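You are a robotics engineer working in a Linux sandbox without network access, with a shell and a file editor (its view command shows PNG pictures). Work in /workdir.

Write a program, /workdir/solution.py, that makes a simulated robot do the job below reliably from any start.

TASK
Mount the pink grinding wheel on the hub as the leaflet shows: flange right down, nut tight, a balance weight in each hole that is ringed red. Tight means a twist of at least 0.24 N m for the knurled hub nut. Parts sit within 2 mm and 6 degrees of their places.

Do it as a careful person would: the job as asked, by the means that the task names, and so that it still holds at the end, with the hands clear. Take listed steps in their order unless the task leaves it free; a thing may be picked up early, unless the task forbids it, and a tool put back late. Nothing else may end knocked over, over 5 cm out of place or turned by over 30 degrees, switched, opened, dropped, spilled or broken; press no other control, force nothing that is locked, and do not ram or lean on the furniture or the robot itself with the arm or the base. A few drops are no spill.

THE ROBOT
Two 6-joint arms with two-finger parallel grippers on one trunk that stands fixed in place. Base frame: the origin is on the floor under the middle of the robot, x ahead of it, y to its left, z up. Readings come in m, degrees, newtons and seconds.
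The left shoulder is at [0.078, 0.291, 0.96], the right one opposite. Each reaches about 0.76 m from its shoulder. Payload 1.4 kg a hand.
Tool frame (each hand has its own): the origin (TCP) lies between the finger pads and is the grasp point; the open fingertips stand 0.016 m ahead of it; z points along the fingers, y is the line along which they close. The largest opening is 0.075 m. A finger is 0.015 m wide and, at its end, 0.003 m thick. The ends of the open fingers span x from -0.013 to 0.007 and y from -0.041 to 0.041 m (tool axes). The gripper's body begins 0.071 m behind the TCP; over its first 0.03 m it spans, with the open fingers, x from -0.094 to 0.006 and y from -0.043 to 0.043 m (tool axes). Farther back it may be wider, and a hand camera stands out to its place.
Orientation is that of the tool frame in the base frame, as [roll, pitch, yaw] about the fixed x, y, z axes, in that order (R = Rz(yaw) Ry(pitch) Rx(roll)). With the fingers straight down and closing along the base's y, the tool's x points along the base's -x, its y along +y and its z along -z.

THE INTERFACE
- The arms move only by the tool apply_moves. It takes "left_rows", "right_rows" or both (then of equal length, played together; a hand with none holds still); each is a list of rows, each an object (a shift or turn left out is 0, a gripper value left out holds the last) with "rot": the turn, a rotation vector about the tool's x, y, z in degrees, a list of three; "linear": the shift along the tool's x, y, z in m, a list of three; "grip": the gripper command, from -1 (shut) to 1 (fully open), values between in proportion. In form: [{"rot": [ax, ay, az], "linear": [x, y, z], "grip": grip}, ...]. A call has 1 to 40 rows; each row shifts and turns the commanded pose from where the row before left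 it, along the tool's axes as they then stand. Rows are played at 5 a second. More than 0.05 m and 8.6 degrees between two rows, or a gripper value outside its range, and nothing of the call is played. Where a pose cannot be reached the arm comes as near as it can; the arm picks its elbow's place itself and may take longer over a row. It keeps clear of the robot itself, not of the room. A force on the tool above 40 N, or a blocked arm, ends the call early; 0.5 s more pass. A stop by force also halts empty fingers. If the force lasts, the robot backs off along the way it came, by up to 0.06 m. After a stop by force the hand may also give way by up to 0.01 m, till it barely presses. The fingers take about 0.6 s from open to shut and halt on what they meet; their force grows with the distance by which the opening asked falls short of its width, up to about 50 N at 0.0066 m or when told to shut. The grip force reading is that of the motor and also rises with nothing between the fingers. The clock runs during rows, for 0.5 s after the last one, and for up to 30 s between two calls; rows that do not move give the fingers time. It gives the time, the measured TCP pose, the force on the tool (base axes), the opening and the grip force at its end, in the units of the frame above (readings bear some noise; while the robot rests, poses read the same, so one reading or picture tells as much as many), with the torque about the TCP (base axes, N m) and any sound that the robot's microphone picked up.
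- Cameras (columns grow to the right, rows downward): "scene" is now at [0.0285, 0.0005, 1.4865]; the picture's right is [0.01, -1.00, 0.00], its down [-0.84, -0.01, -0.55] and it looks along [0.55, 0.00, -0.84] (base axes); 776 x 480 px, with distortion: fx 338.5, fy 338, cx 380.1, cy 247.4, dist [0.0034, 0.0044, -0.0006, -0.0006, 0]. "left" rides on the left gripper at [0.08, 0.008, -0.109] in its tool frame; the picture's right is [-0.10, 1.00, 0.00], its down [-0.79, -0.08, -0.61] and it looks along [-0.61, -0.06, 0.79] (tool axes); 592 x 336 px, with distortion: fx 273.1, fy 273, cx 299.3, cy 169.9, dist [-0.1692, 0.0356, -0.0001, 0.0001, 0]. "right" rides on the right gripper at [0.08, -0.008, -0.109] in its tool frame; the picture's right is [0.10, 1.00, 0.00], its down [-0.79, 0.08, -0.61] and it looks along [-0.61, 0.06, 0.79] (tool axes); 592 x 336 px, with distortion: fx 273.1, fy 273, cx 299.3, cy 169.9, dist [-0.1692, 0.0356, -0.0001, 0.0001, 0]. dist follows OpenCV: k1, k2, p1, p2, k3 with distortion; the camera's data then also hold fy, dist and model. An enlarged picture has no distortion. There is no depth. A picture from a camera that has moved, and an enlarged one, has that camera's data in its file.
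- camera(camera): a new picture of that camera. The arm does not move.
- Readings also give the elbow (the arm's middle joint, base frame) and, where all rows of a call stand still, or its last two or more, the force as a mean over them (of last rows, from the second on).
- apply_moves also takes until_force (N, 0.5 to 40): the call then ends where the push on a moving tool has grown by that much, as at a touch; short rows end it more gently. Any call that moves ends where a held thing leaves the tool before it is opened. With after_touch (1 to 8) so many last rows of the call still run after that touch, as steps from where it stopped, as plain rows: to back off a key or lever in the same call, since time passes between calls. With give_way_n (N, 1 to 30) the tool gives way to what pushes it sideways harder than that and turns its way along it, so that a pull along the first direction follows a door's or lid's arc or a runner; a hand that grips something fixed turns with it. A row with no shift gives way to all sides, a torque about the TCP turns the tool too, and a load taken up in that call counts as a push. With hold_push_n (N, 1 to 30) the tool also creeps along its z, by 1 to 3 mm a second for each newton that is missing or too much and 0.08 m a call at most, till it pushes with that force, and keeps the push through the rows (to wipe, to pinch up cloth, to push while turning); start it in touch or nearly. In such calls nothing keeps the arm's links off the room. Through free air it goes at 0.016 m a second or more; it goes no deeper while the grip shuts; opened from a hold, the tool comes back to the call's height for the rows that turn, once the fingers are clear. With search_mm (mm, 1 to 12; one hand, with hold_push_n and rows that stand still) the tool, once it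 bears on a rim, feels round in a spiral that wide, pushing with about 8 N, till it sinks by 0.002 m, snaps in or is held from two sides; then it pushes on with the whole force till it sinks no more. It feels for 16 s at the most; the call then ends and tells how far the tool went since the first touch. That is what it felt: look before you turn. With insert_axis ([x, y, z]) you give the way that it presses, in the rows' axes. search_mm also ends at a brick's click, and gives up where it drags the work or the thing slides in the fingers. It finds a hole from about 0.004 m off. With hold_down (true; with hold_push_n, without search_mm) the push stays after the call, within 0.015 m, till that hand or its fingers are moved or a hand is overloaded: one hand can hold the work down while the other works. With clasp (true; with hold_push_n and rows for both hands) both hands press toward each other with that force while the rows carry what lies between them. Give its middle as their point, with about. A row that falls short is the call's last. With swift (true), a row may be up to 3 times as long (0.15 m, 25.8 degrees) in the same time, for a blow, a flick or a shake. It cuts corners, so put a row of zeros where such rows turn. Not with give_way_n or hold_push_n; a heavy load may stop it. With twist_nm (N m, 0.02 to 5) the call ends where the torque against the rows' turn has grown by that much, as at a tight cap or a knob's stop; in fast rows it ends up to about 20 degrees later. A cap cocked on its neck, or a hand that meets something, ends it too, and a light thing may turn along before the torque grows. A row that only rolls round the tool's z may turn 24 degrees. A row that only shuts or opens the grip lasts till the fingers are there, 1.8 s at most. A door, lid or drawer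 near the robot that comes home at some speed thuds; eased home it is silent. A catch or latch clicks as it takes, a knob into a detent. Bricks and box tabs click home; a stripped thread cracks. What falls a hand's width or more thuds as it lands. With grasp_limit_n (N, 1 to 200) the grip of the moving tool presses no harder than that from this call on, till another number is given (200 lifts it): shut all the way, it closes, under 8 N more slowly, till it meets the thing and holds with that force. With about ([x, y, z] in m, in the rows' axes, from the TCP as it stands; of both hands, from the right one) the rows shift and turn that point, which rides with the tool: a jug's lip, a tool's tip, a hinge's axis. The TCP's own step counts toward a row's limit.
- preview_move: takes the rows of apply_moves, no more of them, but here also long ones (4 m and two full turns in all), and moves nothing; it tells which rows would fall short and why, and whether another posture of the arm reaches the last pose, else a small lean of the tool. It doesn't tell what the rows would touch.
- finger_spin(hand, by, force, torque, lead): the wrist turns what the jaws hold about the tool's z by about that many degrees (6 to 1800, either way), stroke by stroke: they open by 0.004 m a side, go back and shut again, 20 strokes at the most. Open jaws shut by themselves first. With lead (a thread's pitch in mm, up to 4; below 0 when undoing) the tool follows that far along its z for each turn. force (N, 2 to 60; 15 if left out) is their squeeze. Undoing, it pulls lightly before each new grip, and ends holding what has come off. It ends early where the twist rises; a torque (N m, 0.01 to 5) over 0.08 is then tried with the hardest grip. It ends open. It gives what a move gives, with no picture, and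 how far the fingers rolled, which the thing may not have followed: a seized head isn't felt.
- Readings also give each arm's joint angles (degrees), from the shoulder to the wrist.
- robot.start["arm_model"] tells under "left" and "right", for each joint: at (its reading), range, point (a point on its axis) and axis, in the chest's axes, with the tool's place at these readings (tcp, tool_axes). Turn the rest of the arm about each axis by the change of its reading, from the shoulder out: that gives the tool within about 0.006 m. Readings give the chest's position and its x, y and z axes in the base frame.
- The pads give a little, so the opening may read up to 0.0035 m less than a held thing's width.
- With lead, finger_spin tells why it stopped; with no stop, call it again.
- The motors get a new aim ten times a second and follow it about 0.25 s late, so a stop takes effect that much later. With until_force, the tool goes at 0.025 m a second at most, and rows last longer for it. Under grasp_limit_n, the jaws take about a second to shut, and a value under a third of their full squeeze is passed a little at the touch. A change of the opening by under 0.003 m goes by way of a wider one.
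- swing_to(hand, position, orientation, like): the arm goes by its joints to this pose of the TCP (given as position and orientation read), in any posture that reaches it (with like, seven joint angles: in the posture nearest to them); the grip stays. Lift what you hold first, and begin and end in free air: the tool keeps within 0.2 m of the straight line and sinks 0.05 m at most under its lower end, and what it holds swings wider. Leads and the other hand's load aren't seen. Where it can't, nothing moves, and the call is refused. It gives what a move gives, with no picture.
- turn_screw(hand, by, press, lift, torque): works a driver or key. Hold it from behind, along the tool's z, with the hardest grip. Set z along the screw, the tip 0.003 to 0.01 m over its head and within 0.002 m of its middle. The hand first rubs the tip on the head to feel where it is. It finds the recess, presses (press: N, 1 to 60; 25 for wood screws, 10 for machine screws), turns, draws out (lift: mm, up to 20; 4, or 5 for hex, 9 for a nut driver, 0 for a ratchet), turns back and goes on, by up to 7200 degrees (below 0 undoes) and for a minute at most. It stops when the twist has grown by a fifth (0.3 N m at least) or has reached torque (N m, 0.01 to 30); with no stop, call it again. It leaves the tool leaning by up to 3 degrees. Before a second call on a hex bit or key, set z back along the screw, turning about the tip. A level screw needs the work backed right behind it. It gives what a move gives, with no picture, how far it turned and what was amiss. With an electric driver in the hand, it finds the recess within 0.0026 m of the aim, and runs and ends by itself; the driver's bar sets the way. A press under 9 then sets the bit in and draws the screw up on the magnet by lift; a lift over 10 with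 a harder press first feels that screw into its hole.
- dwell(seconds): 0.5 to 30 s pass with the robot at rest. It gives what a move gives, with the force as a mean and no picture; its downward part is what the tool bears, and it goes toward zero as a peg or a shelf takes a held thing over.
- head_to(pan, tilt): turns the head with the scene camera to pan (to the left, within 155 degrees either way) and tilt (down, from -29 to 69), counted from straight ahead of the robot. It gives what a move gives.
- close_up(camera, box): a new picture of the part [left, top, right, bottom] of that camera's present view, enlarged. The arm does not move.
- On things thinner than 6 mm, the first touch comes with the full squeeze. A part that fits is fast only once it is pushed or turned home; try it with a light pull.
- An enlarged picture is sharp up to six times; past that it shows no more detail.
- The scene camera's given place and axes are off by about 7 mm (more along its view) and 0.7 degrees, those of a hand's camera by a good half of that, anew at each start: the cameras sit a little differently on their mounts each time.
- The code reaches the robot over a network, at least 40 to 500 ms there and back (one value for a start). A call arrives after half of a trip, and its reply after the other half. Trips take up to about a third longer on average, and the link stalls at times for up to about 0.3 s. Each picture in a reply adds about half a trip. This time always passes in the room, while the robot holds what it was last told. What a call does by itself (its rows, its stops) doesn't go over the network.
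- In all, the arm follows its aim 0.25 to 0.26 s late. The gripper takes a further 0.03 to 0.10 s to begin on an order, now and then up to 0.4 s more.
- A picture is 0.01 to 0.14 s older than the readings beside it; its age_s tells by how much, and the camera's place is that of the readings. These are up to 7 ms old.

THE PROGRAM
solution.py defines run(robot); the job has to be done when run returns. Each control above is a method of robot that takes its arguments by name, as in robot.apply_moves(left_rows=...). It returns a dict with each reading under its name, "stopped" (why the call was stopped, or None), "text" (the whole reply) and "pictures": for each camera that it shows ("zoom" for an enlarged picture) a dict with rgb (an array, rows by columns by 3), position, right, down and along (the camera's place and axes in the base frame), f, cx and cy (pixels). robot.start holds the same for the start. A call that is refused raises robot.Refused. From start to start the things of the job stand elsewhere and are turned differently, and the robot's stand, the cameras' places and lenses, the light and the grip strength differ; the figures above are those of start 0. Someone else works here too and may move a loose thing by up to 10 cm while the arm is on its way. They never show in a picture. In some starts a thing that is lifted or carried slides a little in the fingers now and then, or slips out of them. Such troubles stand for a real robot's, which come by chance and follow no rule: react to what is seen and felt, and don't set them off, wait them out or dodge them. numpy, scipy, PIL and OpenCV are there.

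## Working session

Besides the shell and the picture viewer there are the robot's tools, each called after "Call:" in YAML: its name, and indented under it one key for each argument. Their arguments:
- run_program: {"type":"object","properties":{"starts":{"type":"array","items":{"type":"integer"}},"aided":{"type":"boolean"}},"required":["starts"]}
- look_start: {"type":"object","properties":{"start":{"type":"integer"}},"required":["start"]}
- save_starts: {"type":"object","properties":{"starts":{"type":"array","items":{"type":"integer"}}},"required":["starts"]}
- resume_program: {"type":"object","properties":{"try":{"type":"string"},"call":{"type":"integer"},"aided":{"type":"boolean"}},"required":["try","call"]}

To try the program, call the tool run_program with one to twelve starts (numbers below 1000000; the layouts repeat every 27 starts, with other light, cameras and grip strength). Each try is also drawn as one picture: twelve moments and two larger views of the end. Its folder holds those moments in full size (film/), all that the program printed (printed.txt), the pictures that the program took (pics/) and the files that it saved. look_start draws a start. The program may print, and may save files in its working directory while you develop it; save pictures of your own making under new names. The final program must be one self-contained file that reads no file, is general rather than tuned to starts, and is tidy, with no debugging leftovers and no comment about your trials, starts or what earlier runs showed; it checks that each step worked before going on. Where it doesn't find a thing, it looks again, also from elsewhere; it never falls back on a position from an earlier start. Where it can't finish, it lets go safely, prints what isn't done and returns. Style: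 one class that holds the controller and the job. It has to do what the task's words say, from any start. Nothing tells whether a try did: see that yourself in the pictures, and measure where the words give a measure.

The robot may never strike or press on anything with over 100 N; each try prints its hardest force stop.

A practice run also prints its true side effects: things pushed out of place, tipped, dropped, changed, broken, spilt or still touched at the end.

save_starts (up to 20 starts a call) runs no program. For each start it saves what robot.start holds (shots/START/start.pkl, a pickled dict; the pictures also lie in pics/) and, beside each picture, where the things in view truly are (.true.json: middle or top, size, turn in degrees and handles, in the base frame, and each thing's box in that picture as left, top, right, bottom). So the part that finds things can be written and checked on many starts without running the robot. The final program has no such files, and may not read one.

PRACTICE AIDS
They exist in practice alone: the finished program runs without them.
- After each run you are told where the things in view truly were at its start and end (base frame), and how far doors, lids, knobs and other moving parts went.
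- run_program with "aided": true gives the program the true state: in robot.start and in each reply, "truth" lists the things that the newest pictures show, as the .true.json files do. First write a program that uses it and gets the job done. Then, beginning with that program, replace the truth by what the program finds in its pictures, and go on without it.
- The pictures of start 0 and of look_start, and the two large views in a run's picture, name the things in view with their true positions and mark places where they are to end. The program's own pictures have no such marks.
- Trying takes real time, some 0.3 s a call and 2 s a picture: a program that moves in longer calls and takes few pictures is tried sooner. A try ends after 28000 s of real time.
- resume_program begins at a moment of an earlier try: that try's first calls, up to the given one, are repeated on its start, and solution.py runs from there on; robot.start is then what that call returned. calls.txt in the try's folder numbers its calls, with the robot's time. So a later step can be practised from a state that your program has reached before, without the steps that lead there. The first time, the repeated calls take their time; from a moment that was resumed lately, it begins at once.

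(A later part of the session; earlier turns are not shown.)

```bash
cd /workdir && cat src/a_geom.py src/b_vision.py
```

```text
"""Mounts the grinding wheel, flange, nut and balance weights on the hub.

Parts are located by fitting their outlines to enlarged pictures. The scene camera
gives the common frame; each look with a hand camera tells how far that arm truly is
from its readings. Lengths are in metres, except in the shape tables (millimetres).
"""
from contextlib import suppress
from types import SimpleNamespace

import cv2
import numpy as np
from numpy.linalg import inv, norm
from scipy.optimize import least_squares
from scipy.spatial.transform import Rotation


# ---------------------------------------------------------------- frames

def shift(x=0.0, y=0.0, z=0.0):
    pose = np.eye(4)
    pose[:3, 3] = x, y, z
    return pose


def turn(axis, degrees):
    """Turn about 'x', 'y' or 'z'; an array of angles gives an array of poses."""
    angle = np.radians(degrees)
    i, j = {'x': (1, 2), 'y': (2, 0), 'z': (0, 1)}[axis]
    pose = np.tile(np.eye(4), np.shape(angle) + (1, 1))
    pose[..., i, i] = pose[..., j, j] = np.cos(angle)
    pose[..., j, i], pose[..., i, j] = np.sin(angle), -np.sin(angle)
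    return pose


def carry(pose, points):
    """Points given in a frame, as seen from that frame's parent."""
    if pose.ndim > 2:
        return points @ np.swapaxes(pose[..., :3, :3], -1, -2) + pose[..., None, :3, 3]
    return np.asarray(points) @ pose[:3, :3].T + pose[:3, 3]


def gap(start, end):
    """Shift and rotation vector (parent axes) that take one pose to another."""
    rotation = Rotation.from_matrix(end[:3, :3] @ start[:3, :3].T)
    return np.r_[end[:3, 3] - start[:3, 3], rotation.as_rotvec()]


def moved(pose, step):
    """The pose after a shift and a turn about its own origin, as given by gap."""
    result = shift(*(pose[:3, 3] + step[:3]))
    result[:3, :3] = Rotation.from_rotvec(step[3:]).as_matrix() @ pose[:3, :3]
    return result


def tilt(pose):
    return np.degrees(np.arccos(np.clip(pose[2, 2], -1, 1)))


def heading(pose):
    return np.degrees(np.arctan2(pose[1, 0] - pose[0, 1], pose[0, 0] + pose[1, 1]))


def upright(pose):
    return shift(*pose[:3, 3]) @ turn('z', heading(pose))


def belief(millimetres, degrees, axes=np.eye(4)):
    """Information matrix of a pose known to these spreads along the given axes."""
    spread = np.r_[np.ones(3) * millimetres / 1000, np.radians(np.ones(3) * degrees)]
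    basis = np.kron(np.eye(2), axes[:3, :3])
    return basis @ np.diag(spread ** -2.0) @ basis.T


# ---------------------------------------------------------------- shapes
# solids: (bore radius, [(radius, z), ...]) bodies of revolution
# rings:  (radius, z, x, y) circular edges
# sides:  (radius, z from, z to) cylinder walls, seen as two straight edges
# lines:  straight edges through the listed corners
# mark:   (x, z, degrees between its possible places) the red mark that shows the flat

def shape(solids=(), rings=(), sides=(), lines=(), mark=None):
    return dict(solids=list(solids), rings=[(*ring, 0, 0)[:4] for ring in rings],
                sides=list(sides), lines=list(lines), mark=mark)


def stacked(lower, upper, height):
    return shape(
        lower['solids'] + [(bore, [(r, z + height) for r, z in profile])
                           for bore, profile in upper['solids']],
        lower['rings'] + [(r, z + height, x, y) for r, z, x, y in upper['rings']],
        lower['sides'] + [(r, a + height, b + height) for r, a, b in upper['sides']])


FLANGE_HOLES = [(30.5 * np.cos(a), 30.5 * np.sin(a)) for a in np.radians(range(0, 360, 45))]
SHAPES = dict(
    hub=shape(
        [(0, [(52, 0), (52, 10.5), (50.5, 12), (18, 12.01), (18, 53.99), (38, 54), (38, 62),
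              (15.7, 62.01), (15.7, 75.2), (13.7, 77), (9.5, 77.01), (9.5, 99), (8, 99.01),
              (8, 116.3), (7, 117.3)])],
        [(52, 0), (52, 10.5), (18, 12.1), (38, 53.9), (38, 62), (15.7, 62.1), (15.7, 75.2),
         (7, 117.3), (4, 12.4, 40, 0)],
        [(52, 0, 10), (18, 12, 54), (38, 54, 62), (15.7, 62, 75), (8, 100, 116)],
        mark=(42, 12.4, 2)),
    wheel=shape(
        [(17, [(62.5, -8), (62.5, 8)])],
        [(r, side * z) for r, z in ((62.5, 8.01), (40.1, 8.05), (17.1, 8.05)) for side in (-1, 1)],
        [(62.5, -8, 8)]),
    flange=shape(
        [(10.3, [(38, 0.6), (38, 9.4), (37.4, 10), (16.5, 10.01), (16.5, 21.4), (15.9, 22)])],
        [(38, 0.6), (38, 9.45), (16.5, 10.4), (15.9, 22.05)]
        + [(3.4, 10.1, x, y) for x, y in FLANGE_HOLES],
        [(38, 0.6, 9.4), (16.5, 10.4, 21.4)],
        mark=(13, 22, 45)),
    nut=shape(
        [(8.4, [(11, 0), (11, 3.49), (15.1, 3.5), (15.1, 16)])],
        [(15.1, 3.5), (15.1, 16), (8.5, 16.05)],
        [(15.3, 3.5, 16)]),
    weight=shape(
        [(0, [(2.45, 0), (2.45, 6.99), (5.6, 7), (6, 7.45), (6, 22), (5, 23)])],
        [(2.45, 0.1), (6, 7.45), (6, 21.95), (5, 23)],
        [(2.45, 0, 7), (6, 7.5, 22)]),
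)
FINGER_SLANT = [(-9.4, 14), (-17.8, 5), (-24.5, -5), (-34, -20), (-44.3, -35)]    # x, z
FINGER_BACK = [(3.2, 14), (5.1, 4), (6.6, -6), (13.7, -25), (24.2, -50)]    # thickness, z
FINGER_END = 16.5


def finger_shape(opening):
    lines, half = [], opening * 500
    for side in (-1, 1):
        lines += [[(x, side * half, z) for x, z in FINGER_SLANT],
                  [(4, side * (half + t), z) for t, z in FINGER_BACK],
                  [(4, side * (half + t), FINGER_END) for t in (0.3, 1.1, 2)]]
    return shape(lines=lines)


# ---------------------------------------------------------------- pictures
# A view is a picture's dict with 'pose' (right, down, along, position) added.

RED, BLUE, YELLOW, WHITE = (1, -2, 1), (-1, 0, 1), (-1, 3, -2), (-2, 0, 3)    # see tint


def as_view(picture, frame=np.eye(4)):
    pose = np.eye(4)
    pose[:3] = np.transpose([picture[key] for key in ('right', 'down', 'along', 'position')])
    return dict(picture, pose=inv(frame) @ pose)


def project(view, points):
    local = (points - view['pose'][:3, 3]) @ view['pose'][:3, :3]
    flat = local[..., :2] / np.maximum(local[..., 2:], 0.01)
    k1, k2 = view.get('dist', (0, 0))[:2]
    r2 = (flat ** 2).sum(-1, keepdims=True)
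    return flat * (1 + k1 * r2 + k2 * r2 ** 2) * view['f'] + (view['cx'], view['cy'])


def on_level(view, pixels, height):
    """Where the rays through pixels of an undistorted view meet a level plane."""
    flat = (np.asarray(pixels, float) - (view['cx'], view['cy'])) / view['f']
    rays = np.concatenate([flat, np.ones_like(flat[..., :1])], -1) @ view['pose'][:3, :3].T
    return view['pose'][:3, 3] + rays * (height - view['pose'][2, 3]) / rays[..., 2:]


def sample(image, pixels):
    grid = pixels.reshape(len(pixels), -1, 2).astype(np.float32)
    values = cv2.remap(image, grid[..., 0], grid[..., 1], cv2.INTER_LINEAR,
                       borderMode=cv2.BORDER_REPLICATE)
    return values.reshape(pixels.shape[:-1] + image.shape[2:])


def visible(view, points, bodies):
    """Which points neither the fingers nor any (shape, pose) of bodies hide."""
    rays = view['pose'][:3, 3] - points
    rays /= norm(rays, axis=1, keepdims=True)
    probes = points[:, None] + rays[:, None] * np.geomspace(0.0005, 0.13, 44)[:, None]
    hidden = np.zeros(len(points), bool)
    for body, pose in bodies:
        local = carry(inv(pose), probes) * 1000
        radius = np.hypot(local[..., 0], local[..., 1])
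        for bore, profile in body['solids']:
            outer, heights = np.transpose(profile)
            inside = radius < np.interp(local[..., 2], heights, outer, 0, 0) - 0.03
            hidden |= (inside & (radius >= bore)).any(1)
    if 'fingers' in view:
        hidden |= sample(view['fingers'], project(view, points)) > 0
    return ~hidden


def outline(view, body, pose, others=()):
    """Points on a shape's visible edges, their pixels and the edges' normals there."""
    eye = carry(inv(pose), view['pose'][:3, 3]) * 1000
    density = view['f'] / norm(eye) / 5
    points, tangents, lines = [], [], list(body['lines'])
    for r, z, x, y in body['rings']:
        a = np.linspace(0, 2 * np.pi, int(np.clip(2 * np.pi * r * density, 10, 140)), False)
        points.append(np.c_[x + r * np.cos(a), y + r * np.sin(a), z + 0 * a])
        tangents.append(np.c_[-np.sin(a), np.cos(a), 0 * a])
    for r, low, high in body['sides']:
        for side in (-1, 1):
            a = np.arctan2(eye[1], eye[0]) + side * np.arccos(r / max(r, norm(eye[:2])))
            lines.append([(r * np.cos(a), r * np.sin(a), z) for z in (low, high)])
    for corners in map(np.array, lines):
        for a, b in zip(corners, corners[1:]):
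            count = int(np.clip(norm(b - a) * density, 2, 30))
            points.append(np.linspace(a, b, count + 2)[1:-1])
            tangents.append(np.tile((b - a) / norm(b - a), (count, 1)))
    points = carry(pose, np.vstack(points) / 1000)
    shown = visible(view, points, [(body, pose), *others])
    points, tangents = points[shown], np.vstack(tangents)[shown] @ pose[:3, :3].T
    pixels = project(view, points)
    normals = (project(view, points + 1e-5 * tangents) - pixels)[:, ::-1] * (1, -1)
    return points, pixels, normals / (norm(normals, axis=1, keepdims=True) + 1e-12)


def toned(rgb):
    return cv2.GaussianBlur(16 * np.sqrt(rgb.astype(np.float32) + 8), (0, 0), 0.7)


def edge_offsets(view, pixels, normals, reach):
    """Distance along each normal to the likeliest edge, and that edge's weight."""
    if 'toned' not in view:
        view['toned'] = toned(view['rgb'])
    steps = np.arange(-reach - 1, reach + 1.1, 0.5)
    across = pixels[:, None] + normals[:, None] * steps[:, None]
    along = (normals[:, ::-1] * (1, -1))[:, None]
    colour = sum(sample(view['toned'], across + along * d) for d in (-2, 0, 2)) / 3
    slope = norm(colour[:, 2:] - colour[:, :-2], axis=2)
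    before, here, after, steps = slope[:, :-2], slope[:, 1:-1], slope[:, 2:], steps[2:-2]
    peaks = (here > before) & (here >= after) & (here > 2.5)
    best = (peaks * np.sqrt(here) * np.exp(-(steps / reach) ** 2)).argmax(1)
    at = np.arange(len(pixels)), best
    fine = 0.25 * (before - after)[at] / np.minimum((before + after - 2 * here)[at], -1e-6)
    return np.where(peaks[at], steps[best] + fine, 0), peaks[at] * np.minimum(here[at] / 10, 1)


def edge_equations(view, body, pose, others, reach):
    points, pixels, normals = outline(view, body, pose, others)
    height, width = view['rgb'].shape[:2]
    inside = ((pixels > 2) & (pixels < (width - 3, height - 3))).all(1)
    points, pixels, normals = points[inside], pixels[inside], normals[inside]
    if not len(points):
        return np.zeros((0, 6)), np.zeros(0), np.zeros(0)
    pull = np.stack([((project(view, points + step) - pixels) * normals).sum(1) * 1e6
                     for step in np.eye(3) * 1e-6], 1)
    return (np.c_[pull, np.cross(points - pose[:3, 3], pull)],
            *edge_offsets(view, pixels, normals, reach))


def refine(views, body, pose, expected, prior, others=(), reaches=(9, 7, 5, 4, 3, 2.5, 2.5)):
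    """Fits a shape to the edges near it: pose, share of matched edge, information."""
    for reach in reaches:
        parts = [edge_equations(view, body, pose, others, reach) for view in views]
        rows, offsets, weights = map(np.concatenate, zip(*parts))
        step = np.zeros(6)
        for spread in reach * np.array([0.5, 0.5, 0.25, 0.25, 0.25]):
            trust = weights / (1 + ((offsets - rows @ step) / spread) ** 2) ** 2 / spread
            information = rows.T @ (rows * trust[:, None])
            step = np.linalg.solve(information + prior,
                                   rows.T @ (trust * offsets) + prior @ gap(pose, expected))
        pose = moved(pose, step)
    matched = np.sqrt(weights) @ (np.abs(offsets - rows @ step) < 0.9)
    return pose, matched / (len(weights) + 10), information


def edge_maps(view):
    """At half size, how clearly an edge faces each of twelve directions."""
    if 'edges' not in view:
        image = toned(cv2.resize(view['rgb'], None, fx=0.5, fy=0.5, interpolation=cv2.INTER_AREA))
        dx, dy = cv2.Sobel(image, -1, 1, 0) / 8, cv2.Sobel(image, -1, 0, 1) / 8
        power = (dx ** 2 + dy ** 2).sum(2) + 1e-6
        shares = [((dx * np.cos(a) + dy * np.sin(a)) ** 2).sum(2) / power
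                  for a in np.arange(12, dtype=np.float32) * np.float32(np.pi / 12)]
        view['edges'] = [cv2.GaussianBlur(share ** 4 * power / (power + 12), (0, 0), 1)
                         for share in shares]
    return view['edges']


def slide(view, body, pose, span, others=()):
    """Best matches of a shape shifted across and along the view by up to span."""
    eye, axes = view['pose'][:3, 3], view['pose'][:3, :3]
    depth = (pose[:3, 3] - eye) @ axes[:, 2]
    half = int(np.clip(span * view['f'] / depth / 2, 2, 110))
    maps = [np.pad(edges, half, constant_values=0.15) for edges in edge_maps(view)]
    size, found = np.array(view['edges'][0].shape[::-1]), []
    count = min(int(span / depth / 0.03), 4)
    for scale in 1 + 0.03 * np.arange(-count, count + 1):
        trial = shift(*(pose[:3, 3] - eye) * (scale - 1)) @ pose
        points, pixels, normals = outline(view, body, trial, others)
        cells = np.round(pixels / 2 - 0.25).astype(int)
        inside = ((cells >= 0) & (cells < size)).all(1)
        if inside.sum() < 8:
            continue
        bins = np.round(np.arctan2(normals[:, 1], normals[:, 0]) / np.pi * 12).astype(int) % 12
        score = sum(maps[k][v:v + 2 * half + 1, u:u + 2 * half + 1]
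                    for (u, v), k in zip(cells[inside], bins[inside])) / inside.sum()
        v, u = np.unravel_index(score.argmax(), score.shape)
        metres = 2 * (points[inside].mean(0) - eye) @ axes[:, 2] / view['f']
        found.append((score.max(), shift(*axes[:, :2] @ (u - half, v - half) * metres) @ trial))
    return found


def locate(views, body, guesses, span, prior, others=()):
    """Searches around each guess, then refines the best matches; as refine."""
    found = [(score, pose, guess) for guess in guesses
             for score, pose in slide(views[0], body, guess, span, others)]
    found = sorted(found, key=lambda match: -match[0])[:3] or [(0, guesses[0], guesses[0])]
    return max((refine(views, body, pose, guess, prior, others) for _, pose, guess in found),
               key=lambda fit: fit[1])



def tint(view, mix, blur=1.0):
    """A mix of the logarithms of red, green and blue, counted from the picture's median."""
    smooth = cv2.GaussianBlur(view['rgb'].astype(np.float32), (0, 0), blur)
    values = np.log(smooth + 10) @ np.float32(mix)
    return values - np.median(values)


def patch(view, pixels):
    """Mask of the convex patch around pixels."""
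    mask = np.zeros(view['rgb'].shape[:2], np.uint8)
    cv2.fillConvexPoly(mask, cv2.convexHull(np.int32(pixels)), 1)
    return cv2.dilate(mask, np.ones((7, 7), np.uint8)) > 0


def spots(values, size, count):
    """Pixels of the strongest blobs of about that radius."""
    score = cv2.GaussianBlur(values, (0, 0), size / 2) - cv2.GaussianBlur(values, (0, 0), size * 1.5)
    for _ in range(count):
        _, strength, _, pixel = cv2.minMaxLoc(score)
        if strength > 0.04:
            yield pixel
        cv2.circle(score, pixel, int(2 * size), 0, -1)


def regions(mask, least):
    """Pixels of a mask's connected regions that are wider than least, largest first."""
    mask = cv2.morphologyEx(np.uint8(mask), cv2.MORPH_OPEN, np.ones((least, least), np.uint8))
    contours, _ = cv2.findContours(mask, cv2.RETR_EXTERNAL, cv2.CHAIN_APPROX_NONE)
    return [contour[:, 0] for contour in sorted(contours, key=cv2.contourArea, reverse=True)]


def redness(view, pose, points):
    """Mean redness over each group of points, given in millimetres in a part's frame."""
    return sample(tint(view, RED), project(view, carry(pose, np.array(points) / 1000))).mean(-1)


def face_mark(view, body, pose):
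    """The pose turned about its axis so that the shape's red mark lies on the one seen."""
    spins = turn('z', np.arange(0, 360, body['mark'][2]))
    marks = [carry(spin, [(body['mark'][0] + d, 0, body['mark'][1]) for d in (-1, 0, 1)])
             for spin in spins]
    return pose @ spins[redness(view, pose, marks).argmax()]
```

```bash
cd /workdir && cat src/c_arm.py src/d_class.py
```

```text
# ---------------------------------------------------------------- arm geometry
# Joints, in degrees: swing, shoulder, elbow, wrist pitch, wrist yaw, roll.

LOWEST = np.array([-140, -88, 22, -88, -88, -118])
HIGHEST = np.array([140, 118, 175, 88, 88, 118])
SHOULDER, UPPER_ARM, FOREARM, CRANK, WRIST = 0.02, 0.264, 0.245, 0.06, 0.074
HAND = shift(0.044, 0, 0.1663)
FOREARM_POINTS = np.linspace((0, 0, 0), (0, 0, -0.12), 4)    # within 4.5 cm of these
RAISE = np.array([0, -5, 1, 0, 0, 0])    # lifts the hand by about 4 cm
BACKLASH = np.array([0.17, 0, 0, 0, 0.1, 0.07])    # the motors' play to either side
SOFTNESS = np.array([0.72, 0.72, 0.72, 5.7, 5.7, 5.7])    # degrees for a newton metre
ROUGHNESS = np.array([0.05, 0.13, 0.16, 0.04, 0.04, 0.5])    # scatter of the smallest steps


def forearm_end(arm, joints):
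    return (shift(*arm.base) @ turn('z', joints[..., 0]) @ shift(SHOULDER)
            @ turn('y', joints[..., 1]) @ shift(z=UPPER_ARM)
            @ turn('y', joints[..., 2]) @ shift(-CRANK, 0, FOREARM))


def forward(arm, joints):
    return (forearm_end(arm, joints) @ turn('y', joints[..., 3]) @ shift(z=WRIST)
            @ turn('x', joints[..., 4]) @ turn('z', joints[..., 5]) @ HAND)


def inverse(arm, pose):
    """Joint angles for tool poses; not a number where a pose is too far away."""
    x, y, z = np.moveaxis((pose @ inv(HAND))[..., :3, 3] - arm.base, -1, 0)
    swing = np.arctan2(y, x)
    local = turn('z', -np.degrees(swing)) @ pose
    pitch = (np.arctan2(local[..., 0, 2], local[..., 2, 2]) + 0.5) % (2 * np.pi) - 0.5
    out, up = np.hypot(x, y) - SHOULDER - WRIST * np.sin(pitch), z - WRIST * np.cos(pitch)
    link = np.hypot(FOREARM, CRANK)
    with np.errstate(invalid='ignore'):
        bend = np.arccos((out ** 2 + up ** 2 - UPPER_ARM ** 2 - link ** 2) / (2 * UPPER_ARM * link))
    shoulder = np.arctan2(out, up) - np.arctan2(np.sin(bend), UPPER_ARM / link + np.cos(bend))
    elbow = bend + np.arctan2(CRANK, FOREARM)
    return np.degrees(np.stack([swing, shoulder, elbow, pitch - shoulder - elbow,
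                                -np.arcsin(np.clip(local[..., 1, 2], -1, 1)),
                                np.arctan2(local[..., 1, 0], local[..., 1, 1])], -1))


def margin(joints):
    """Degrees to the nearest joint limit."""
    return np.nan_to_num(np.minimum(joints - LOWEST, HIGHEST - joints).min(-1), nan=-90)


def jacobian(arm, joints, point=np.eye(4)):
    """How a frame riding on the tool shifts and turns for a degree of each joint."""
    poses = forward(arm, joints + np.vstack([np.zeros(6), np.eye(6) * 0.01])) @ point
    return np.transpose([gap(poses[0], pose) * 100 for pose in poses[1:]])


def leaning(azimuth, lean):
    """Tool pointing down, its fingertips swung by lean towards azimuth."""
    return turn('z', azimuth) @ turn('y', 180 - lean)


def finger_sections(opening):
    """Corners of cuts across both fingers, from tip to root, in the tool frame."""
    return np.array([[[(x, side * (opening * 500 + t), z) for x in (slant, 5) for t in (0, thick)]
                      for z, slant, thick in ((16.5, -8, 3), (4, -18, 5), (-6, -25, 6.6),
                                              (-25, -37, 14), (-50, -54, 25), (-71, -70, 25))]
                     for side in (-1, 1)]) / 1000


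def hand_pieces(opening):
    """Convex pieces of the fingers, then the gripper's body, the wrist and the camera."""
    boxes = [((-94, -44, 6), (-45, 0, 45), (-71, -105)),
             ((-80, -44, -8), (-38, 38), (-135, -170, -205)),
             ((45, 70, 97), (-22, 22), (-95, -125))]
    return ([np.vstack(cuts) for finger in finger_sections(opening)
             for cuts in zip(finger, finger[1:])]
            + [np.stack(np.meshgrid(*box), -1).reshape(-1, 3) / 1000 for box in boxes])


def hand_points(opening):
    """Points on the hand and on the line of sight from its camera to the fingertips."""
    sight = np.linspace((0.008, 0, 0), (0.06, 0, -0.08), 9)
    return np.unique(np.vstack([*hand_pieces(opening), sight]), axis=0)


def part_points(body):
    """Points on the outside of a shape."""
    return np.array([(r * np.cos(a), r * np.sin(a), z) for _, profile in body['solids']
                     for r, z in profile for a in np.radians(range(0, 360, 30))]) / 1000


def posts_of(body, pose):
    """Upright posts (x, y, radius, top) that cover a shape."""
    if abs(pose[2, 2]) > 0.95:
        return [(*pose[:2, 3], r / 1000, pose[2, 3] + pose[2, 2] * z / 1000)
                for r, z in dict(body['solids'][0][1]).items()]
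    return [(x, y, 0.004, z) for x, y, z in carry(pose, part_points(body)) if z >= pose[2, 3]]


def clearance(points, posts, slack=0):
    """Least distance from each set of points to the posts; below zero inside one."""
    least = np.full(points.shape[:-2], 0.05)
    low, high = points.reshape(-1, 3).min(0) - 0.1, points.reshape(-1, 3).max(0) + 0.1
    xs, ys, zs = np.moveaxis(points, -1, 0).astype(np.float32, order='C')
    for x, y, radius, top in np.float32(posts):
        if low[0] - radius < x < high[0] + radius and low[2] < top:
            aside = np.sqrt((xs - x) ** 2 + (ys - y) ** 2) - radius
            least = np.minimum(least, (np.maximum(aside, zs - top) - np.float32(slack)).min(-1))
    return least


# ---------------------------------------------------------------- the job

PARTS = ('wheel', 'flange', 'nut', 'first weight', 'second weight')
# Colour, radius and height of the blob that betrays a part, and how far off its axis that lies.
CUES = dict(hub=(BLUE, 0.05, 0.02, 0.05), wheel=(BLUE, 0.035, 0.074, 0.05),
            flange=(RED, 0.006, 0.01, 0.04), nut=(BLUE, 0.015, 0.012, 0.015),
            weight=(YELLOW, 0.007, 0.015, 0.012))
CRADLE = shape([(0, [(70, -74), (70, -30)])])    # from the middle of the wheel standing in it
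BENCH_HEIGHT = 0.75    # where the search for the hub begins
MATCHED = 0.45    # least share of a shape's edges that counts as seeing it


# By part: the height of its origin above the bench when mounted, the width that is gripped,
# and the openings that go round it and that let go of it.
SEATS = dict(wheel=0.07, flange=0.078, nut=0.1, weight=0.081)
WEIGHTS = dict(wheel=4.2, flange=4.1, nut=0.6, weight=0.2)
WIDTHS = dict(wheel=0.016, flange=0.033, nut=0.03, weight=0.012)
OPENINGS = dict(wheel=0.04, flange=0.052, nut=0.046, weight=0.028)
RELEASES = dict(wheel=0.04, flange=0.046, nut=0.042, weight=0.019)
# The rims that a part passes on its way down: how far above its seat it meets each,
# how far towards the flat it keeps there, and how well it has to be lined up (millimetres).
RIMS = dict(wheel=[(55.3, 0, 2), (15, 0, 0.6)], flange=[(39.3, 1.2, 0.8), (21, 0.3, 0.6)],
            nut=[(17.3, 0, 0.5)], weight=[(7, 0, 0.35)])


def kind(name):
    return name.split()[-1]


def grasps(name):
    """Tool poses in a part's frame, by turn about the part and by lean; the cost of each lean."""
    turns = np.arange(0, 360, 7.5)[:, None]
    if name == 'wheel':
        leans = np.arange(-45, 46, 7.5)
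        rim = (turn('z', turns) @ shift(-0.044) @ turn('z', leans) @ turn('y', 90) @ turn('z', 90)
               @ shift(0.002, 0, -0.0165))
        return np.vstack([rim, turn('x', 180) @ rim]), (leans / 40) ** 2
    leans = np.arange(-50, 101, 5.0)
    lowest = dict(flange=12, nut=3, weight=10.5)[kind(name)]    # the fingertips' corner
    heights = lowest + 6.5 * np.cos(np.radians(leans)) + 7 * np.abs(np.sin(np.radians(leans)))
    return (np.array([shift(z=height / 1000) for height in heights]) @ leaning(turns, leans)
            @ shift(0.002, 0, -0.01), ((leans - 15) / 20) ** 2)


class WheelMounter:
    """Controller and job. A step that fails raises RuntimeError and is tried afresh."""

    def __init__(self, robot):
        self.robot = robot
        self.arms = [self.describe(name) for name in ('left', 'right')]
        self.note(robot.start)
        for arm in self.arms:
            arm.command = inverse(arm, arm.reading)
            arm.lens = as_view(robot.start['pictures'][arm.name], arm.reading)
        self.scene = as_view(robot.start['pictures']['scene'])
        self.shapes = {name: SHAPES[kind(name)] for name in ('hub', *PARTS)}
        self.poses = {}
        self.mounted = []
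        self.ringed = []
        self.bench = BENCH_HEIGHT
        self.cradle = None
        self.clutter = []

    def describe(self, name):
        start = self.robot.start
        points = np.add(start['arm_model'][name]['point'], start['chest position'])
        return SimpleNamespace(
            name=name, base=np.r_[points[0, :2], points[1, 2]],
            zero=np.zeros(6), stand=np.eye(4), sightings=[],    # true pose against readings
            offset=np.eye(4),    # stand, as corrected by the latest look
            lag=np.array([0.5, 1.2, 1.0, 1.2, 1.3, 1.1]), bias=np.zeros(6),    # see sag and lead
            doubt=np.tile(np.eye(2) * 0.1, (6, 1, 1)),    # covariance of bias and lag
            kick=np.zeros((2, 6)),    # learnt extra for a tap, backwards and forwards
            held=None, hold=np.eye(4))    # the part in the hand, and its pose in the tool frame

    # ------------------------------------------------------------ moving

    def note(self, reply):
        self.state = reply
        for arm in self.arms:
            arm.reading = shift(*reply[arm.name + '_position'])
            angles = reply[arm.name + '_orientation']
            arm.reading[:3, :3] = Rotation.from_euler('xyz', angles, degrees=True).as_matrix()

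    @staticmethod
    def joints(arm):
        motors = inverse(arm, arm.reading)
        return motors - BACKLASH * np.tanh((arm.command - motors) / 0.15)

    def opening(self, arm):
        return self.state[arm.name + '_grip_width']

    def tool(self, arm, joints=None):
        """Where the tool truly is, now or at the given joint readings."""
        return arm.offset @ forward(arm, (self.joints(arm) if joints is None else joints) + arm.zero)

    def joints_for(self, arm, pose):
        return inverse(arm, inv(arm.offset) @ pose) - arm.zero

    @staticmethod
    def sag(arm, joints):
        """How far the command has to lie off the joints to just hold them there."""
        if not arm.held:
            return arm.bias
        levers = np.degrees(jacobian(arm, joints, arm.hold)[2])
        return arm.bias + WEIGHTS[kind(arm.held)] * levers * SOFTNESS

    def nearest_joints(self, arm, pose):
        """Joint angles for a pose; at a joint's limit, its position counts before its turn."""
        sag = self.sag(arm, self.joints(arm))
        low, high = LOWEST - sag + arm.lag + 1, HIGHEST - sag - arm.lag - 1
        joints, goal = self.joints_for(arm, pose), pose @ arm.hold
        if ((low < joints) & (joints < high)).all():
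            return joints
        joints = np.clip(self.joints(arm) if np.isnan(joints).any() else joints, low, high)
        return least_squares(
            lambda x: gap(self.tool(arm, x) @ arm.hold, goal) * (50, 50, 50, 1, 1, 0.5),
            joints, bounds=(low, high)).x

    def play(self, arm, commands, **options):
        """Sends one row for each of the commanded joint angles; gives why it stopped, if it did."""
        commands = np.vstack([arm.command, np.clip(commands, LOWEST + 0.5, HIGHEST - 0.5)])
        poses = forward(arm, commands)
        steps = [gap(np.eye(4), inv(a) @ b) for a, b in zip(poses, poses[1:])]
        rows = [dict(linear=step[:3].tolist(), rot=np.degrees(step[3:]).tolist()) for step in steps]
        for first in range(0, len(rows), 40):
            options[arm.name + '_rows'] = rows[first:first + 40]
            self.note(self.robot.apply_moves(**options))
            stopped = self.state['stopped'] or 'out of reach' in self.state['text'] and 'out of reach'
            if stopped:
                break
        arm.command = commands[-1]
        lost = arm.held and self.opening(arm) < 0.004 and self.unload(arm)
        if stopped:
            self.take_command(arm)
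        if lost:
            raise RuntimeError(f'the {lost} slipped out of the fingers')
        return stopped

    def take_command(self, arm):
        """After a stop, makes the commanded pose a known one again."""
        joints = self.joints(arm)
        arm.command = np.clip(joints + self.sag(arm, joints), LOWEST + 0.5, HIGHEST - 0.5)
        pose = forward(arm, arm.command)
        angles = Rotation.from_matrix(pose[:3, :3]).as_euler('xyz', degrees=True)
        with suppress(self.robot.Refused):
            self.note(self.robot.swing_to(hand=arm.name, position=pose[:3, 3].tolist(),
                                          orientation=angles.tolist(),
                                          like=self.state[arm.name + '_joint angles']))

    @staticmethod
    def pace(arm, commands, speed):
        """Rows that run the command through the given joint angles at an even pace."""
        commands = np.vstack([arm.command, commands])
        fine = np.vstack([np.linspace(a, b, 12) for a, b in zip(commands, commands[1:])])
        poses = forward(arm, fine)
        steps = np.array([gap(a, b) for a, b in zip(poses, poses[1:])])
        way = np.maximum(norm(steps[:, :3], axis=1) / 0.035, norm(steps[:, 3:], axis=1) / 0.13)
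        way = np.r_[0, np.cumsum(np.maximum(way, np.abs(np.diff(fine, axis=0)).max(1) / 9))]
        marks = np.linspace(0, way[-1], int(way[-1] / speed) + 3)[1:]
        return list(np.transpose([np.interp(marks, way, joint) for joint in fine.T]))

    def lead(self, arm, path):
        """Commands that keep ahead of a path by what friction holds back, and the last ways."""
        commands, ways = [], np.zeros(6)
        for a, b in zip(path, path[1:]):
            ways = np.where(np.abs(b - a) > 0.1, np.sign(b - a), ways)
            commands += [joints + self.sag(arm, joints) + arm.lag * ways for joints in (a, b)]
        return commands, ways

    def follow(self, arm, path, speed=1.0):
        """Takes the joints along a path through free air and leaves them at ease."""
        path = np.vstack([self.joints(arm), path])
        for share in (1, 0.4):
            commands, ways = self.lead(arm, path)
            rows = self.pace(arm, commands, speed * share)
            stopped = self.play(arm, rows + [rows[-1], rows[-1], path[-1] + self.sag(arm, path[-1])])
            if not stopped:
                return self.learn(arm, path, ways, rows[-1])
            distances = norm(path - self.joints(arm), axis=1)
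            leg = (distances[:-1] + distances[1:] - norm(np.diff(path, axis=0), axis=1)).argmin()
            path = np.vstack([self.joints(arm), path[leg + 1:]])
        raise RuntimeError(f'the {arm.name} arm was {stopped}')

    def learn(self, arm, path, ways, command):
        """Updates bias and lag from how far the joints stayed behind at the end of a path."""
        joints = self.joints(arm)
        change = min(0.01 + 0.001 * np.ptp(path, axis=0).sum(), 0.08)
        arm.doubt += np.diag([2 if arm.held else 0.5, 1]) * change
        surprises = command - joints - self.sag(arm, joints) - arm.lag * ways
        for j in np.flatnonzero(ways):
            row, surprise = np.array([1, ways[j]]), surprises[j]
            if ((joints[j] - path[:, j]) * ways[j]).max() < 0.3:    # it never broke loose
                surprise = ways[j] * max(surprise * ways[j] - 0.3, 0)
            gain = arm.doubt[j] @ row / (row @ arm.doubt[j] @ row + 0.03)
            arm.bias[j] += gain[0] * surprise
            arm.lag[j] = np.clip(arm.lag[j] + gain[1] * surprise, 0.2, 3)
            arm.doubt[j] -= np.outer(gain, row @ arm.doubt[j])

    def tap(self, arm, step):
        """Moves stuck joints by a fraction of a degree with one short pulse of the command."""
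        before, ways = self.joints(arm), np.sign(step)
        side = np.int32(step > 0), np.arange(6)
        rest = before + self.sag(arm, before)
        pulse = ways * (1.4 * arm.lag + arm.kick[side]) + 2.2 * step
        self.play(arm, [rest, rest + pulse, rest, rest], swift=True)
        missed = (step - self.joints(arm) + before) * ways
        stuck = missed > 0.8 * np.abs(step)
        arm.kick[side] = np.clip(arm.kick[side] + np.clip(1.2 * missed + 0.15 * stuck, -0.4, 0.4),
                                 -1, 1.5)

    def settle(self, arm, goal, across, upward=1.5, angle=2.0, look=None):
        """Brings the held part, or else the tool, within these millimetres and degrees of goal."""
        scale = np.diag(1 / np.r_[np.array([across, across, upward]) / 1000, np.radians([angle] * 3)])
        if arm.held:    # what counts is where a dip will take it
            scale[:2, 2] = self.dip_step(arm, 1000 / across)[1][:2]
        for count in range(20):
            if look:
                look()
            joints = self.joints(arm)
            error = scale @ gap(self.tool(arm) @ arm.hold, goal)
            if np.abs(error).max() < max(1, count / 10):
                return
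            slopes = scale @ jacobian(arm, joints + arm.zero, arm.hold)
            step = self.easiest_step(slopes, error, joints + self.sag(arm, joints), arm.lag)
            if not step.any():
                return
            if np.abs(step).max() > 1.2:
                self.follow(arm, joints + step * (np.abs(step) > 0.4), 0.4)
            else:
                self.tap(arm, step)

    @staticmethod
    def easiest_step(slopes, error, joints, lag):
        """The joint step that cancels an error with the fewest and the finest joints."""
        options = []
        for used in np.ndindex(*[2] * 6):
            part = slopes * used
            step = np.linalg.solve(part.T @ part + np.eye(6) * 0.05, part.T @ error)
            scatter = norm(part, axis=0) * (ROUGHNESS + 0.15 * np.minimum(np.abs(step), 1))
            command = joints + step + np.sign(step) * (lag + 0.5)
            if not ((command > HIGHEST) & (step > 0) | (command < LOWEST) & (step < 0)).any():
                options.append((np.hypot(norm(error - part @ step), norm(scatter)), step))
        return min(options, key=lambda option: option[0])[1]

    def line(self, arm, pose):
        """Joint angles along the straight line from the tool to a pose."""
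        start = self.tool(arm)
        step = gap(start, pose)
        shares = np.linspace(0, 1, int(norm(step[:3]) / 0.04) + 2)[1:]
        return [self.nearest_joints(arm, moved(start, step * share)) for share in shares]

    def straight(self, arm, pose):
        self.follow(arm, self.line(arm, pose), 0.4)

    def dip_step(self, arm, depth):
        """The shoulder's turn that lowers the held part by depth, and the shift that it gives."""
        slope = jacobian(arm, self.joints(arm) + arm.zero, arm.hold)[:3, 1]
        return -depth / slope[2], -depth * slope / slope[2]

    def dip(self, arm, depth):
        """Lowers or lifts by the shoulder alone, so that friction keeps the other joints put."""
        joints, command = self.joints(arm), arm.command.copy()
        command[1] = (joints + self.sag(arm, joints) + np.sign(depth) * arm.lag)[1]
        command[1] += self.dip_step(arm, depth)[0]
        self.play(arm, self.pace(arm, command, 0.1) + [command])

    def work_in(self, arm, goal):
        """Presses the held part towards a pose, wiggling the joints so that nothing sticks."""
        start, end = self.joints(arm), self.nearest_joints(arm, goal @ inv(arm.hold))
        rows = np.arange(1, 31)[:, None]
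        wiggle = np.sin(2 * np.pi * (rows / (5, 1, 7.5, 6, 6, 5) + (0, 0.25, 0, 0, 0.25, 0.25)))
        fading = np.clip(np.minimum(rows, 30 - rows) / 4, 0, 1)
        self.play(arm, start + (end - start) * np.minimum(rows / 18, 1) + self.sag(arm, end)
                  + 1.3 * arm.lag * wiggle * fading)

    def ease(self, arm):
        """Takes all push off the arm where it stands."""
        joints = self.joints(arm)
        self.play(arm, self.pace(arm, joints + self.sag(arm, joints), 0.3))

    def room(self, arm, joints, points, without, slack=0):
        """How far the forearm and points riding on the tool stay from all things but one."""
        posts = [(0, 0, 9, self.bench), *self.clutter]
        for name in self.poses.keys() - {without}:
            posts += posts_of(self.shapes[name], self.poses[name])
        forearm = carry(arm.offset @ forearm_end(arm, joints + arm.zero), FOREARM_POINTS)
        return np.minimum(clearance(carry(self.tool(arm, joints), points), posts, slack),
                          clearance(forearm, posts, 0.045))

    def travel(self, arm, goal):
        """Goes to joint angles by the lowest way that keeps hand and load clear of things."""
        start, points = self.joints(arm), hand_points(self.opening(arm))
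        if arm.held:
            points = np.vstack([points, carry(arm.hold, part_points(self.shapes[arm.held]))])
        ways = []
        for first, second in np.ndindex(6, 6):
            path = np.array([start, start + RAISE * first, goal + RAISE * second, goal])
            fine = np.vstack([np.linspace(*path[i:i + 2], n) for i, n in enumerate((5, 30, 5))])
            room = self.room(arm, fine, points, arm.held)
            wanted = np.minimum(0.04, np.minimum(room[0] + 0.001 * norm(fine - start, axis=1),
                                                 room[-1] + 0.001 * norm(fine - goal, axis=1)))
            ways.append((1000 * (wanted - room).max() + first + second,
                         path[[False, first > 0, second > 0, True]]))
        self.follow(arm, min(ways, key=lambda way: way[0])[1], 0.7 if arm.held else 1)

    def park(self, arm):
        aside = np.array([np.sign(arm.base[1]) * 50, -5, 85, 80, 0, 0])
        if np.abs(self.joints(arm) - aside).max() > 8:
            self.travel(arm, aside)
        arm.offset = arm.stand

    def grip(self, arm, opening, force=200):
        """Sets the opening; at zero the fingers shut with at most that force."""
        rows = [dict(grip=min(opening / 0.0375 - 1, 1)), {}]
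        self.note(self.robot.apply_moves(**{arm.name + '_rows': rows}, grasp_limit_n=force))
```

```bash
cd /workdir && cat src/e_look.py src/f_plan.py src/g_handle.py
```

```text
    # ------------------------------------------------------------ looking

    def zoom(self, arm, middle, radius):
        """Enlarged view of a ball around middle, by an arm's camera or (None) the scene's."""
        whole = dict(arm.lens, pose=self.tool(arm) @ arm.lens['pose']) if arm else self.scene
        size = np.array(whole['rgb'].shape[1::-1])
        depth = max((middle - whole['pose'][:3, 3]) @ whole['pose'][:3, 2], 0.05)
        half = size * np.clip(radius * whole['f'] / depth / size[1], 1 / 12, 0.48)
        centre = np.clip(project(whole, middle), half, size - half)
        box = np.r_[centre - half, centre + half].round().astype(int).tolist()
        picture = self.robot.close_up(camera=arm.name if arm else 'scene', box=box)
        view = dict(picture['pictures']['zoom'], pose=whole['pose'])
        view['fingers'] = np.zeros(view['rgb'].shape[:2], np.uint8)
        for hand in [arm] if arm else self.arms:
            for piece in hand_pieces(self.opening(hand))[:-2 if arm else None]:
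                view['fingers'] |= patch(view, project(view, carry(self.tool(hand), piece)))
        return view

    def zoom_on(self, arm, body, pose, span):
        points = carry(pose, part_points(body))
        middle = (points.min(0) + points.max(0)) / 2
        return self.zoom(arm, middle, norm(points - middle, axis=1).max() + span)

    def overview(self, pan=0):
        """Parks the arms and pictures the part of the bench that they can reach."""
        for arm in self.arms:
            self.park(arm)
        self.note(self.robot.head_to(pan=pan, tilt=55))
        self.scene = as_view(self.robot.camera(camera='scene')['pictures']['scene'])
        return self.zoom(None, np.array([0.5, 0.05, self.bench]), 0.3)

    def restings(self, name):
        """Poses in which a part may rest over a point of the bench, the usual ones first."""
        spins = turn('z', np.arange(0, 360, 12))
        return dict(
            hub=[[turn('z', 180)]],
            wheel=[shift(z=0.074) @ spins[:15] @ turn('y', 90), [shift(z=0.008)]],
            flange=[spins[:4]],
            nut=[[np.eye(4)]],
            weight=[[np.eye(4)], spins @ shift(-0.014, 0, 0.006) @ turn('y', 90)])[kind(name)]

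    def examine(self, name, view, pixel):
        """Fits a part at a spot of the overview: its pose and the share of edges matched."""
        _, _, height, span = CUES[kind(name)]
        body, spot = self.shapes[name], on_level(view, pixel, self.bench + height)
        close = self.zoom(None, spot, 1.9 * span)
        prior = belief((30, 30, 4) if span < 0.02 else 30, (1.5, 1.5, 30))
        fits = []
        for restings in self.restings(name):
            guesses = [shift(*spot[:2], self.bench) @ resting for resting in restings]
            cradled = name == 'wheel' and tilt(guesses[0]) > 45
            others = [(CRADLE, shift(*guesses[0][:3, 3]))] if cradled else []
            pose, matched, _ = locate([close], body, guesses, span, prior, others)
            if body['mark']:
                pose = face_mark(close, body, pose)
                pose, matched, _ = refine([close], body, pose, upright(pose), prior)
            fits.append((pose, matched))
        return max(fits, key=lambda fit: fit[1])

    def find(self, name, view):
        """Looks for a part among the blobs of its colour that nothing known explains."""
        colour, radius, _, _ = CUES[kind(name)]
        values = tint(view, colour) * ~self.leaflet(view)
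        for other, pose in self.poses.items():
            values *= ~patch(view, project(view, carry(pose, part_points(self.shapes[other]))))
        for pixel in spots(values, radius * view['f'] / 0.85, 4):
            pose, matched = self.examine(name, view, pixel)
            if matched > MATCHED:
                self.poses[name] = pose
                return True
        return False

    @staticmethod
    def leaflet(view):
        """Mask of the white card that stands behind the work."""
        white = tint(view, WHITE, 3)[:len(view['rgb']) // 2]
        cards = [patch(view, card) for card in regions(white > 0.7 * np.percentile(white, 99), 3)]
        return np.any([card for card in cards if card.sum() > max(map(np.sum, cards)) / 3], 0)

    def survey(self):
        """Finds the hub, the parts that are still loose and whatever else is in the way."""
        self.poses = {name: pose for name, pose in self.poses.items()
                      if name in ('hub', *self.mounted)}
        for pan in (0, 20, -20):
            view = self.overview(pan)
            for name in self.shapes:
                if name not in self.poses and self.find(name, view) and name == 'hub':
                    self.bench = self.poses['hub'][2, 3]
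            if len(self.poses) == len(self.shapes):
                break
        card = self.leaflet(view)
        foot = [(u, np.flatnonzero(card[:, u])[-1]) for u in np.flatnonzero(card.any(0))[::20]]
        self.clutter = [(x + 0.025 + height / 3, y, 0.03, self.bench + height + 0.04)
                        for x, y, _ in on_level(view, foot, self.bench)
                        for height in (0, 0.08, 0.16, 0.24)]
        for block in regions((tint(view, YELLOW, 2) > 0.22) & ~card, 15)[:1]:
            self.clutter += [(x, y, 0.004, z)
                             for x, y, z in on_level(view, block[::9], self.bench + 0.022)]
        if 'wheel' in self.poses and tilt(self.poses['wheel']) > 45:
            self.cradle = self.poses['wheel']
        self.clutter += [(x, y, 0.028, self.bench + 0.044) for x, y, _ in
                         carry(self.cradle, [(0, y, 0) for y in (-0.05, -0.017, 0.017, 0.05)])]

    def spy(self, arm, name, guess, span, degrees=3, others=()):
        """A part's pose as a camera sees it near the guess, or None."""
        body, prior = self.shapes[name], belief(span * 1000, degrees, guess)
        view = self.zoom_on(arm, body, guess, span)
        pose, matched, _ = locate([view], body, [guess], span, prior, others)
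        return pose if matched > MATCHED else None

    def calibrate(self, arm):
        """Learns from the fingers where the camera sits, and from the hub where the arm is."""
        self.grip(arm, 0.075)
        hub = self.poses['hub']
        azimuths, leans = np.meshgrid(np.arange(-90, 91, 5), (20, 30, 40))
        poses = shift(*hub[:3, 3] + (0, 0, 0.06)) @ leaning(azimuths, leans) @ shift(0.03, 0, -0.17)
        options = self.joints_for(arm, poses).reshape(-1, 6)
        for roll in (-30, 30):
            goal = options[(np.minimum(margin(options), 15) - abs(options[:, 5] - roll)).argmax()]
            self.travel(arm, goal)
            if not arm.sightings:
                self.find_fingers(arm)
            seen = self.spy(arm, 'hub', hub, 0.05, 6)
            seen = seen if seen is None else self.spy(arm, 'hub', seen, 0.005, 6)
            if seen is not None:
                self.reconcile(arm, seen, hub)
        if not arm.sightings:
            raise RuntimeError(f'the {arm.name} camera does not find the hub')

    def find_fingers(self, arm):
        tool = self.tool(arm)
        view = self.zoom(arm, carry(tool, (-0.01, 0, -0.01)), 0.036)
        view.pop('fingers')
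        seen, matched, _ = locate([view], finger_shape(self.opening(arm)), [tool], 0.025,
                                  belief(10, 0.1))
        if matched < MATCHED:
            raise RuntimeError(f'the {arm.name} camera does not show its fingers')
        arm.lens['pose'] = inv(seen) @ view['pose']

    def reconcile(self, arm, seen, known):
        """Fits the arm's joint zeros and place to all its sightings of things known."""
        arm.sightings.append((self.joints(arm), inv(self.tool(arm)) @ seen, known))
        scale = 1 / np.r_[[0.002] * 3, np.radians([0.6] * 3)]

        def misfit(x):
            return np.concatenate([x[:6] / 2, x[6:] / 0.015] + [
                gap(shift(*x[6:]) @ forward(arm, joints + x[:6]) @ relative, pose) * scale
                for joints, relative, pose in arm.sightings])

        best = least_squares(misfit, np.zeros(9)).x
        arm.zero = best[:6]
        arm.offset = arm.stand = shift(*best[6:])

    # ------------------------------------------------------------ planning

    def awkwardness(self, arm, name, poses, rise):
        """Cost of working at tool poses: near joint limits or near other things."""
        stations = np.array([poses, poses @ shift(z=-0.035), shift(z=rise) @ poses])
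        joints = self.joints_for(arm, stations)
        spare = margin(joints).min(0)
        costs, near = np.exp((8 - spare) / 3.5), spare > -15
        if near.any():
            points = hand_points(OPENINGS[kind(name)])
            slack = np.clip(0.15 * (norm(points, axis=1) - 0.04), 0, 0.012)
            room = self.room(arm, joints[:, near], points, name, slack).min(0)
            costs[near] += (np.exp((0.004 - room) / 0.002)
                            + ((joints[0, near, 4:] / (70, 120)) ** 2).sum(1))
        return costs

    def plan(self, name, start, end, keyed):
        """Cheapest way to carry a part: cost, arm, grasp, and the part's pose at the end.

        Unless keyed, the part may end at any turn about its axis.
        """
        options, lean_costs = grasps(name)
        plans = []
        if name == 'wheel':    # unless it hangs straight down it swivels in the fingers
            lean_costs = lean_costs + (norm((start @ options - start)[..., :2, 3], axis=2) / 0.012) ** 2
        for arm in self.arms:
            taking = self.awkwardness(arm, name, start @ options, 0.05)
            giving = self.awkwardness(arm, name, end @ options, 0.05)
            costs = taking + lean_costs + (giving if keyed else giving.min(0))
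            i, j = np.unravel_index(costs.argmin(), costs.shape)
            last = options[i if keyed else giving[:, j].argmin(), j]
            plans.append((costs[i, j], arm, options[i, j], end @ last @ inv(options[i, j])))
        return min(plans, key=lambda plan: plan[0])

    def seat(self, name):
        if kind(name) == 'weight':
            x, y = self.ringed[PARTS.index(name) - 3]
            return self.poses['flange'] @ shift(x / 1000, y / 1000, SEATS['weight'] - SEATS['flange'])
        return self.poses['hub'] @ shift(z=SEATS[name])

    # ------------------------------------------------------------ handling

    def home_in(self, arm, name, span):
        """Ties the arm to a loose part by a look with its camera."""
        pose = self.poses[name]
        others = [(CRADLE, shift(*pose[:3, 3]))] if name == 'wheel' and tilt(pose) > 45 else []
        seen = self.spy(arm, name, pose, span, 1.5, others)
        if seen is None:
            raise RuntimeError(f'the {name} is not where it was')
        arm.offset = shift(*pose[:3, 3] - seen[:3, 3]) @ arm.offset

    def pick(self, arm, name, grasp):
        for other in self.arms:
            if other is not arm:
                self.park(other)
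        self.grip(arm, 0.075)
        goal = self.poses[name] @ grasp
        short = goal @ shift(z=-0.035)
        lookout = shift(z=0.02) @ short
        edge_on = name == 'wheel'    # from the grasp itself its face does not show
        if edge_on:
            lookout = shift(z=0.03) @ lookout @ shift(y=-0.09 * np.sign(lookout[0, 1]))
        look = None if edge_on else lambda: self.home_in(arm, name, 0.006)
        self.travel(arm, self.nearest_joints(arm, lookout))
        self.home_in(arm, name, 0.02)
        self.grip(arm, OPENINGS[kind(name)])
        self.straight(arm, short)
        self.settle(arm, short, 2.5, 5, look=look)
        self.straight(arm, goal @ shift(z=-0.001))
        self.settle(arm, goal, 1.5 if edge_on else 0.8, look=look)
        self.grip(arm, 0)
        if abs(self.opening(arm) + 0.001 - WIDTHS[kind(name)]) > 0.003:
            raise RuntimeError(f'the fingers missed the {name}')
        arm.held, arm.hold = name, inv(self.tool(arm)) @ self.poses[name]
        above = shift(z=0.055) @ self.tool(arm)
        for _ in range(1 + edge_on):
            self.straight(arm, above)

    def take_bearings(self, arm, span):
        """Ties the arm to the hub by a look at it and at what is on it."""
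        body, pose = self.shapes['hub'], self.poses['hub']
        for name in self.mounted[:3]:
            body = stacked(body, self.shapes[name], SEATS[name] * 1000)
        others = [(self.shapes[name], self.poses[name]) for name in self.mounted[3:]]
        if 'flange' in self.mounted:
            others.append((body, pose))
            body, pose = self.shapes['flange'], self.poses['flange']
        if arm.held:
            others.append((self.shapes[arm.held], self.tool(arm) @ arm.hold))
        seen, matched, _ = locate([self.zoom_on(arm, body, pose, span)], body, [pose], span,
                                  belief(span * 1000, 1), others)
        if matched < MATCHED:
            raise RuntimeError(f'the {arm.name} camera does not find the hub')
        arm.offset = pose @ inv(seen) @ arm.offset

    def check_hold(self, arm, span):
        """Finds how the part now lies in the fingers."""
        body, tool = self.shapes[arm.held], self.tool(arm)
        guess = tool @ arm.hold
        views = [self.zoom_on(None if arm.held == 'wheel' else arm, body, guess, span)]
        prior = belief((span * 1000, 1.5, span * 1000), (3, 8, 3), tool)
        others = [(self.shapes[name], self.poses[name]) for name in ('hub', *self.mounted)]
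        pose, matched, _ = locate(views, body, [guess], span, prior, others)
        if matched < MATCHED:
            raise RuntimeError(f'the {arm.held} does not show in the fingers')
        arm.hold = inv(tool) @ pose

    def sight(self, arm, span=0.005):
        """The held part's pose by a fresh look at it and at the hub."""
        self.take_bearings(arm, span)
        self.check_hold(arm, span)
        return self.tool(arm) @ arm.hold

    def enter(self, arm, rim, across):
        """Lines the held part up over a rim that it meets in that pose, and lets it past."""
        for _ in range(5):
            above = shift(*(0, 0, -0.001) - self.dip_step(arm, 0.0045)[1]) @ rim
            self.settle(arm, above, across, 2.5, 1.5, lambda: self.sight(arm))
            self.dip(arm, 0.012)
            if self.sight(arm)[2, 3] < rim[2, 3] - 0.0023:
                return
            self.work_in(arm, shift(z=-0.006) @ rim)
            if self.sight(arm)[2, 3] < rim[2, 3] - 0.0023:
                return
            self.straight(arm, shift(z=0.012) @ rim @ inv(arm.hold))
        raise RuntimeError(f'the {arm.held} does not go on')

    @staticmethod
    def unload(arm):
        """Forgets the hand's load; gives its name."""
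        name, arm.held, arm.hold = arm.held, None, np.eye(4)
        arm.bias, arm.doubt = np.zeros(6), np.tile(np.eye(2) * 0.1, (6, 1, 1))
        return name

    def release(self, arm):
        self.poses[arm.held] = self.tool(arm) @ arm.hold
        self.ease(arm)
        name = self.unload(arm)
        self.ease(arm)
        self.grip(arm, RELEASES[kind(name)])
        self.straight(arm, self.tool(arm) @ shift(z=-0.035))

    def place(self, arm, end):
        """Carries the held part to the hub and lets it down as far as it goes."""
        rims = [(shift(*self.poses['hub'][:2, 0] * aside / 1000, height / 1000) @ end, across)
                for height, aside, across in RIMS[kind(arm.held)]]
        over = shift(z=0.02) @ rims[0][0] @ inv(arm.hold)
        self.travel(arm, self.nearest_joints(arm, shift(z=0.04) @ over))
        self.straight(arm, over)
        self.sight(arm, 0.015)
        for rim, across in rims:
            self.enter(arm, rim, across)
        for _ in range(2):
            self.work_in(arm, shift(z=-0.004) @ end)
            if self.sight(arm)[2, 3] < end[2, 3] + 0.002:
                break

    def seated(self, name):
        """Whether the scene camera shows a part in its place."""
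        seat, body = self.seat(name), self.shapes[name]
        others = [(self.shapes[other], self.poses[other]) for other in ('hub', *self.mounted)
                  if other != name]
        view = self.zoom_on(None, body, seat, 0.012)
        pose, matched, _ = locate([view], body, [seat], 0.012, belief(5, 3), others)
        aside = (pose - seat)[:3, 3] @ view['pose'][:3, :3]
        return matched > MATCHED and norm(aside[:2]) < 0.001
```

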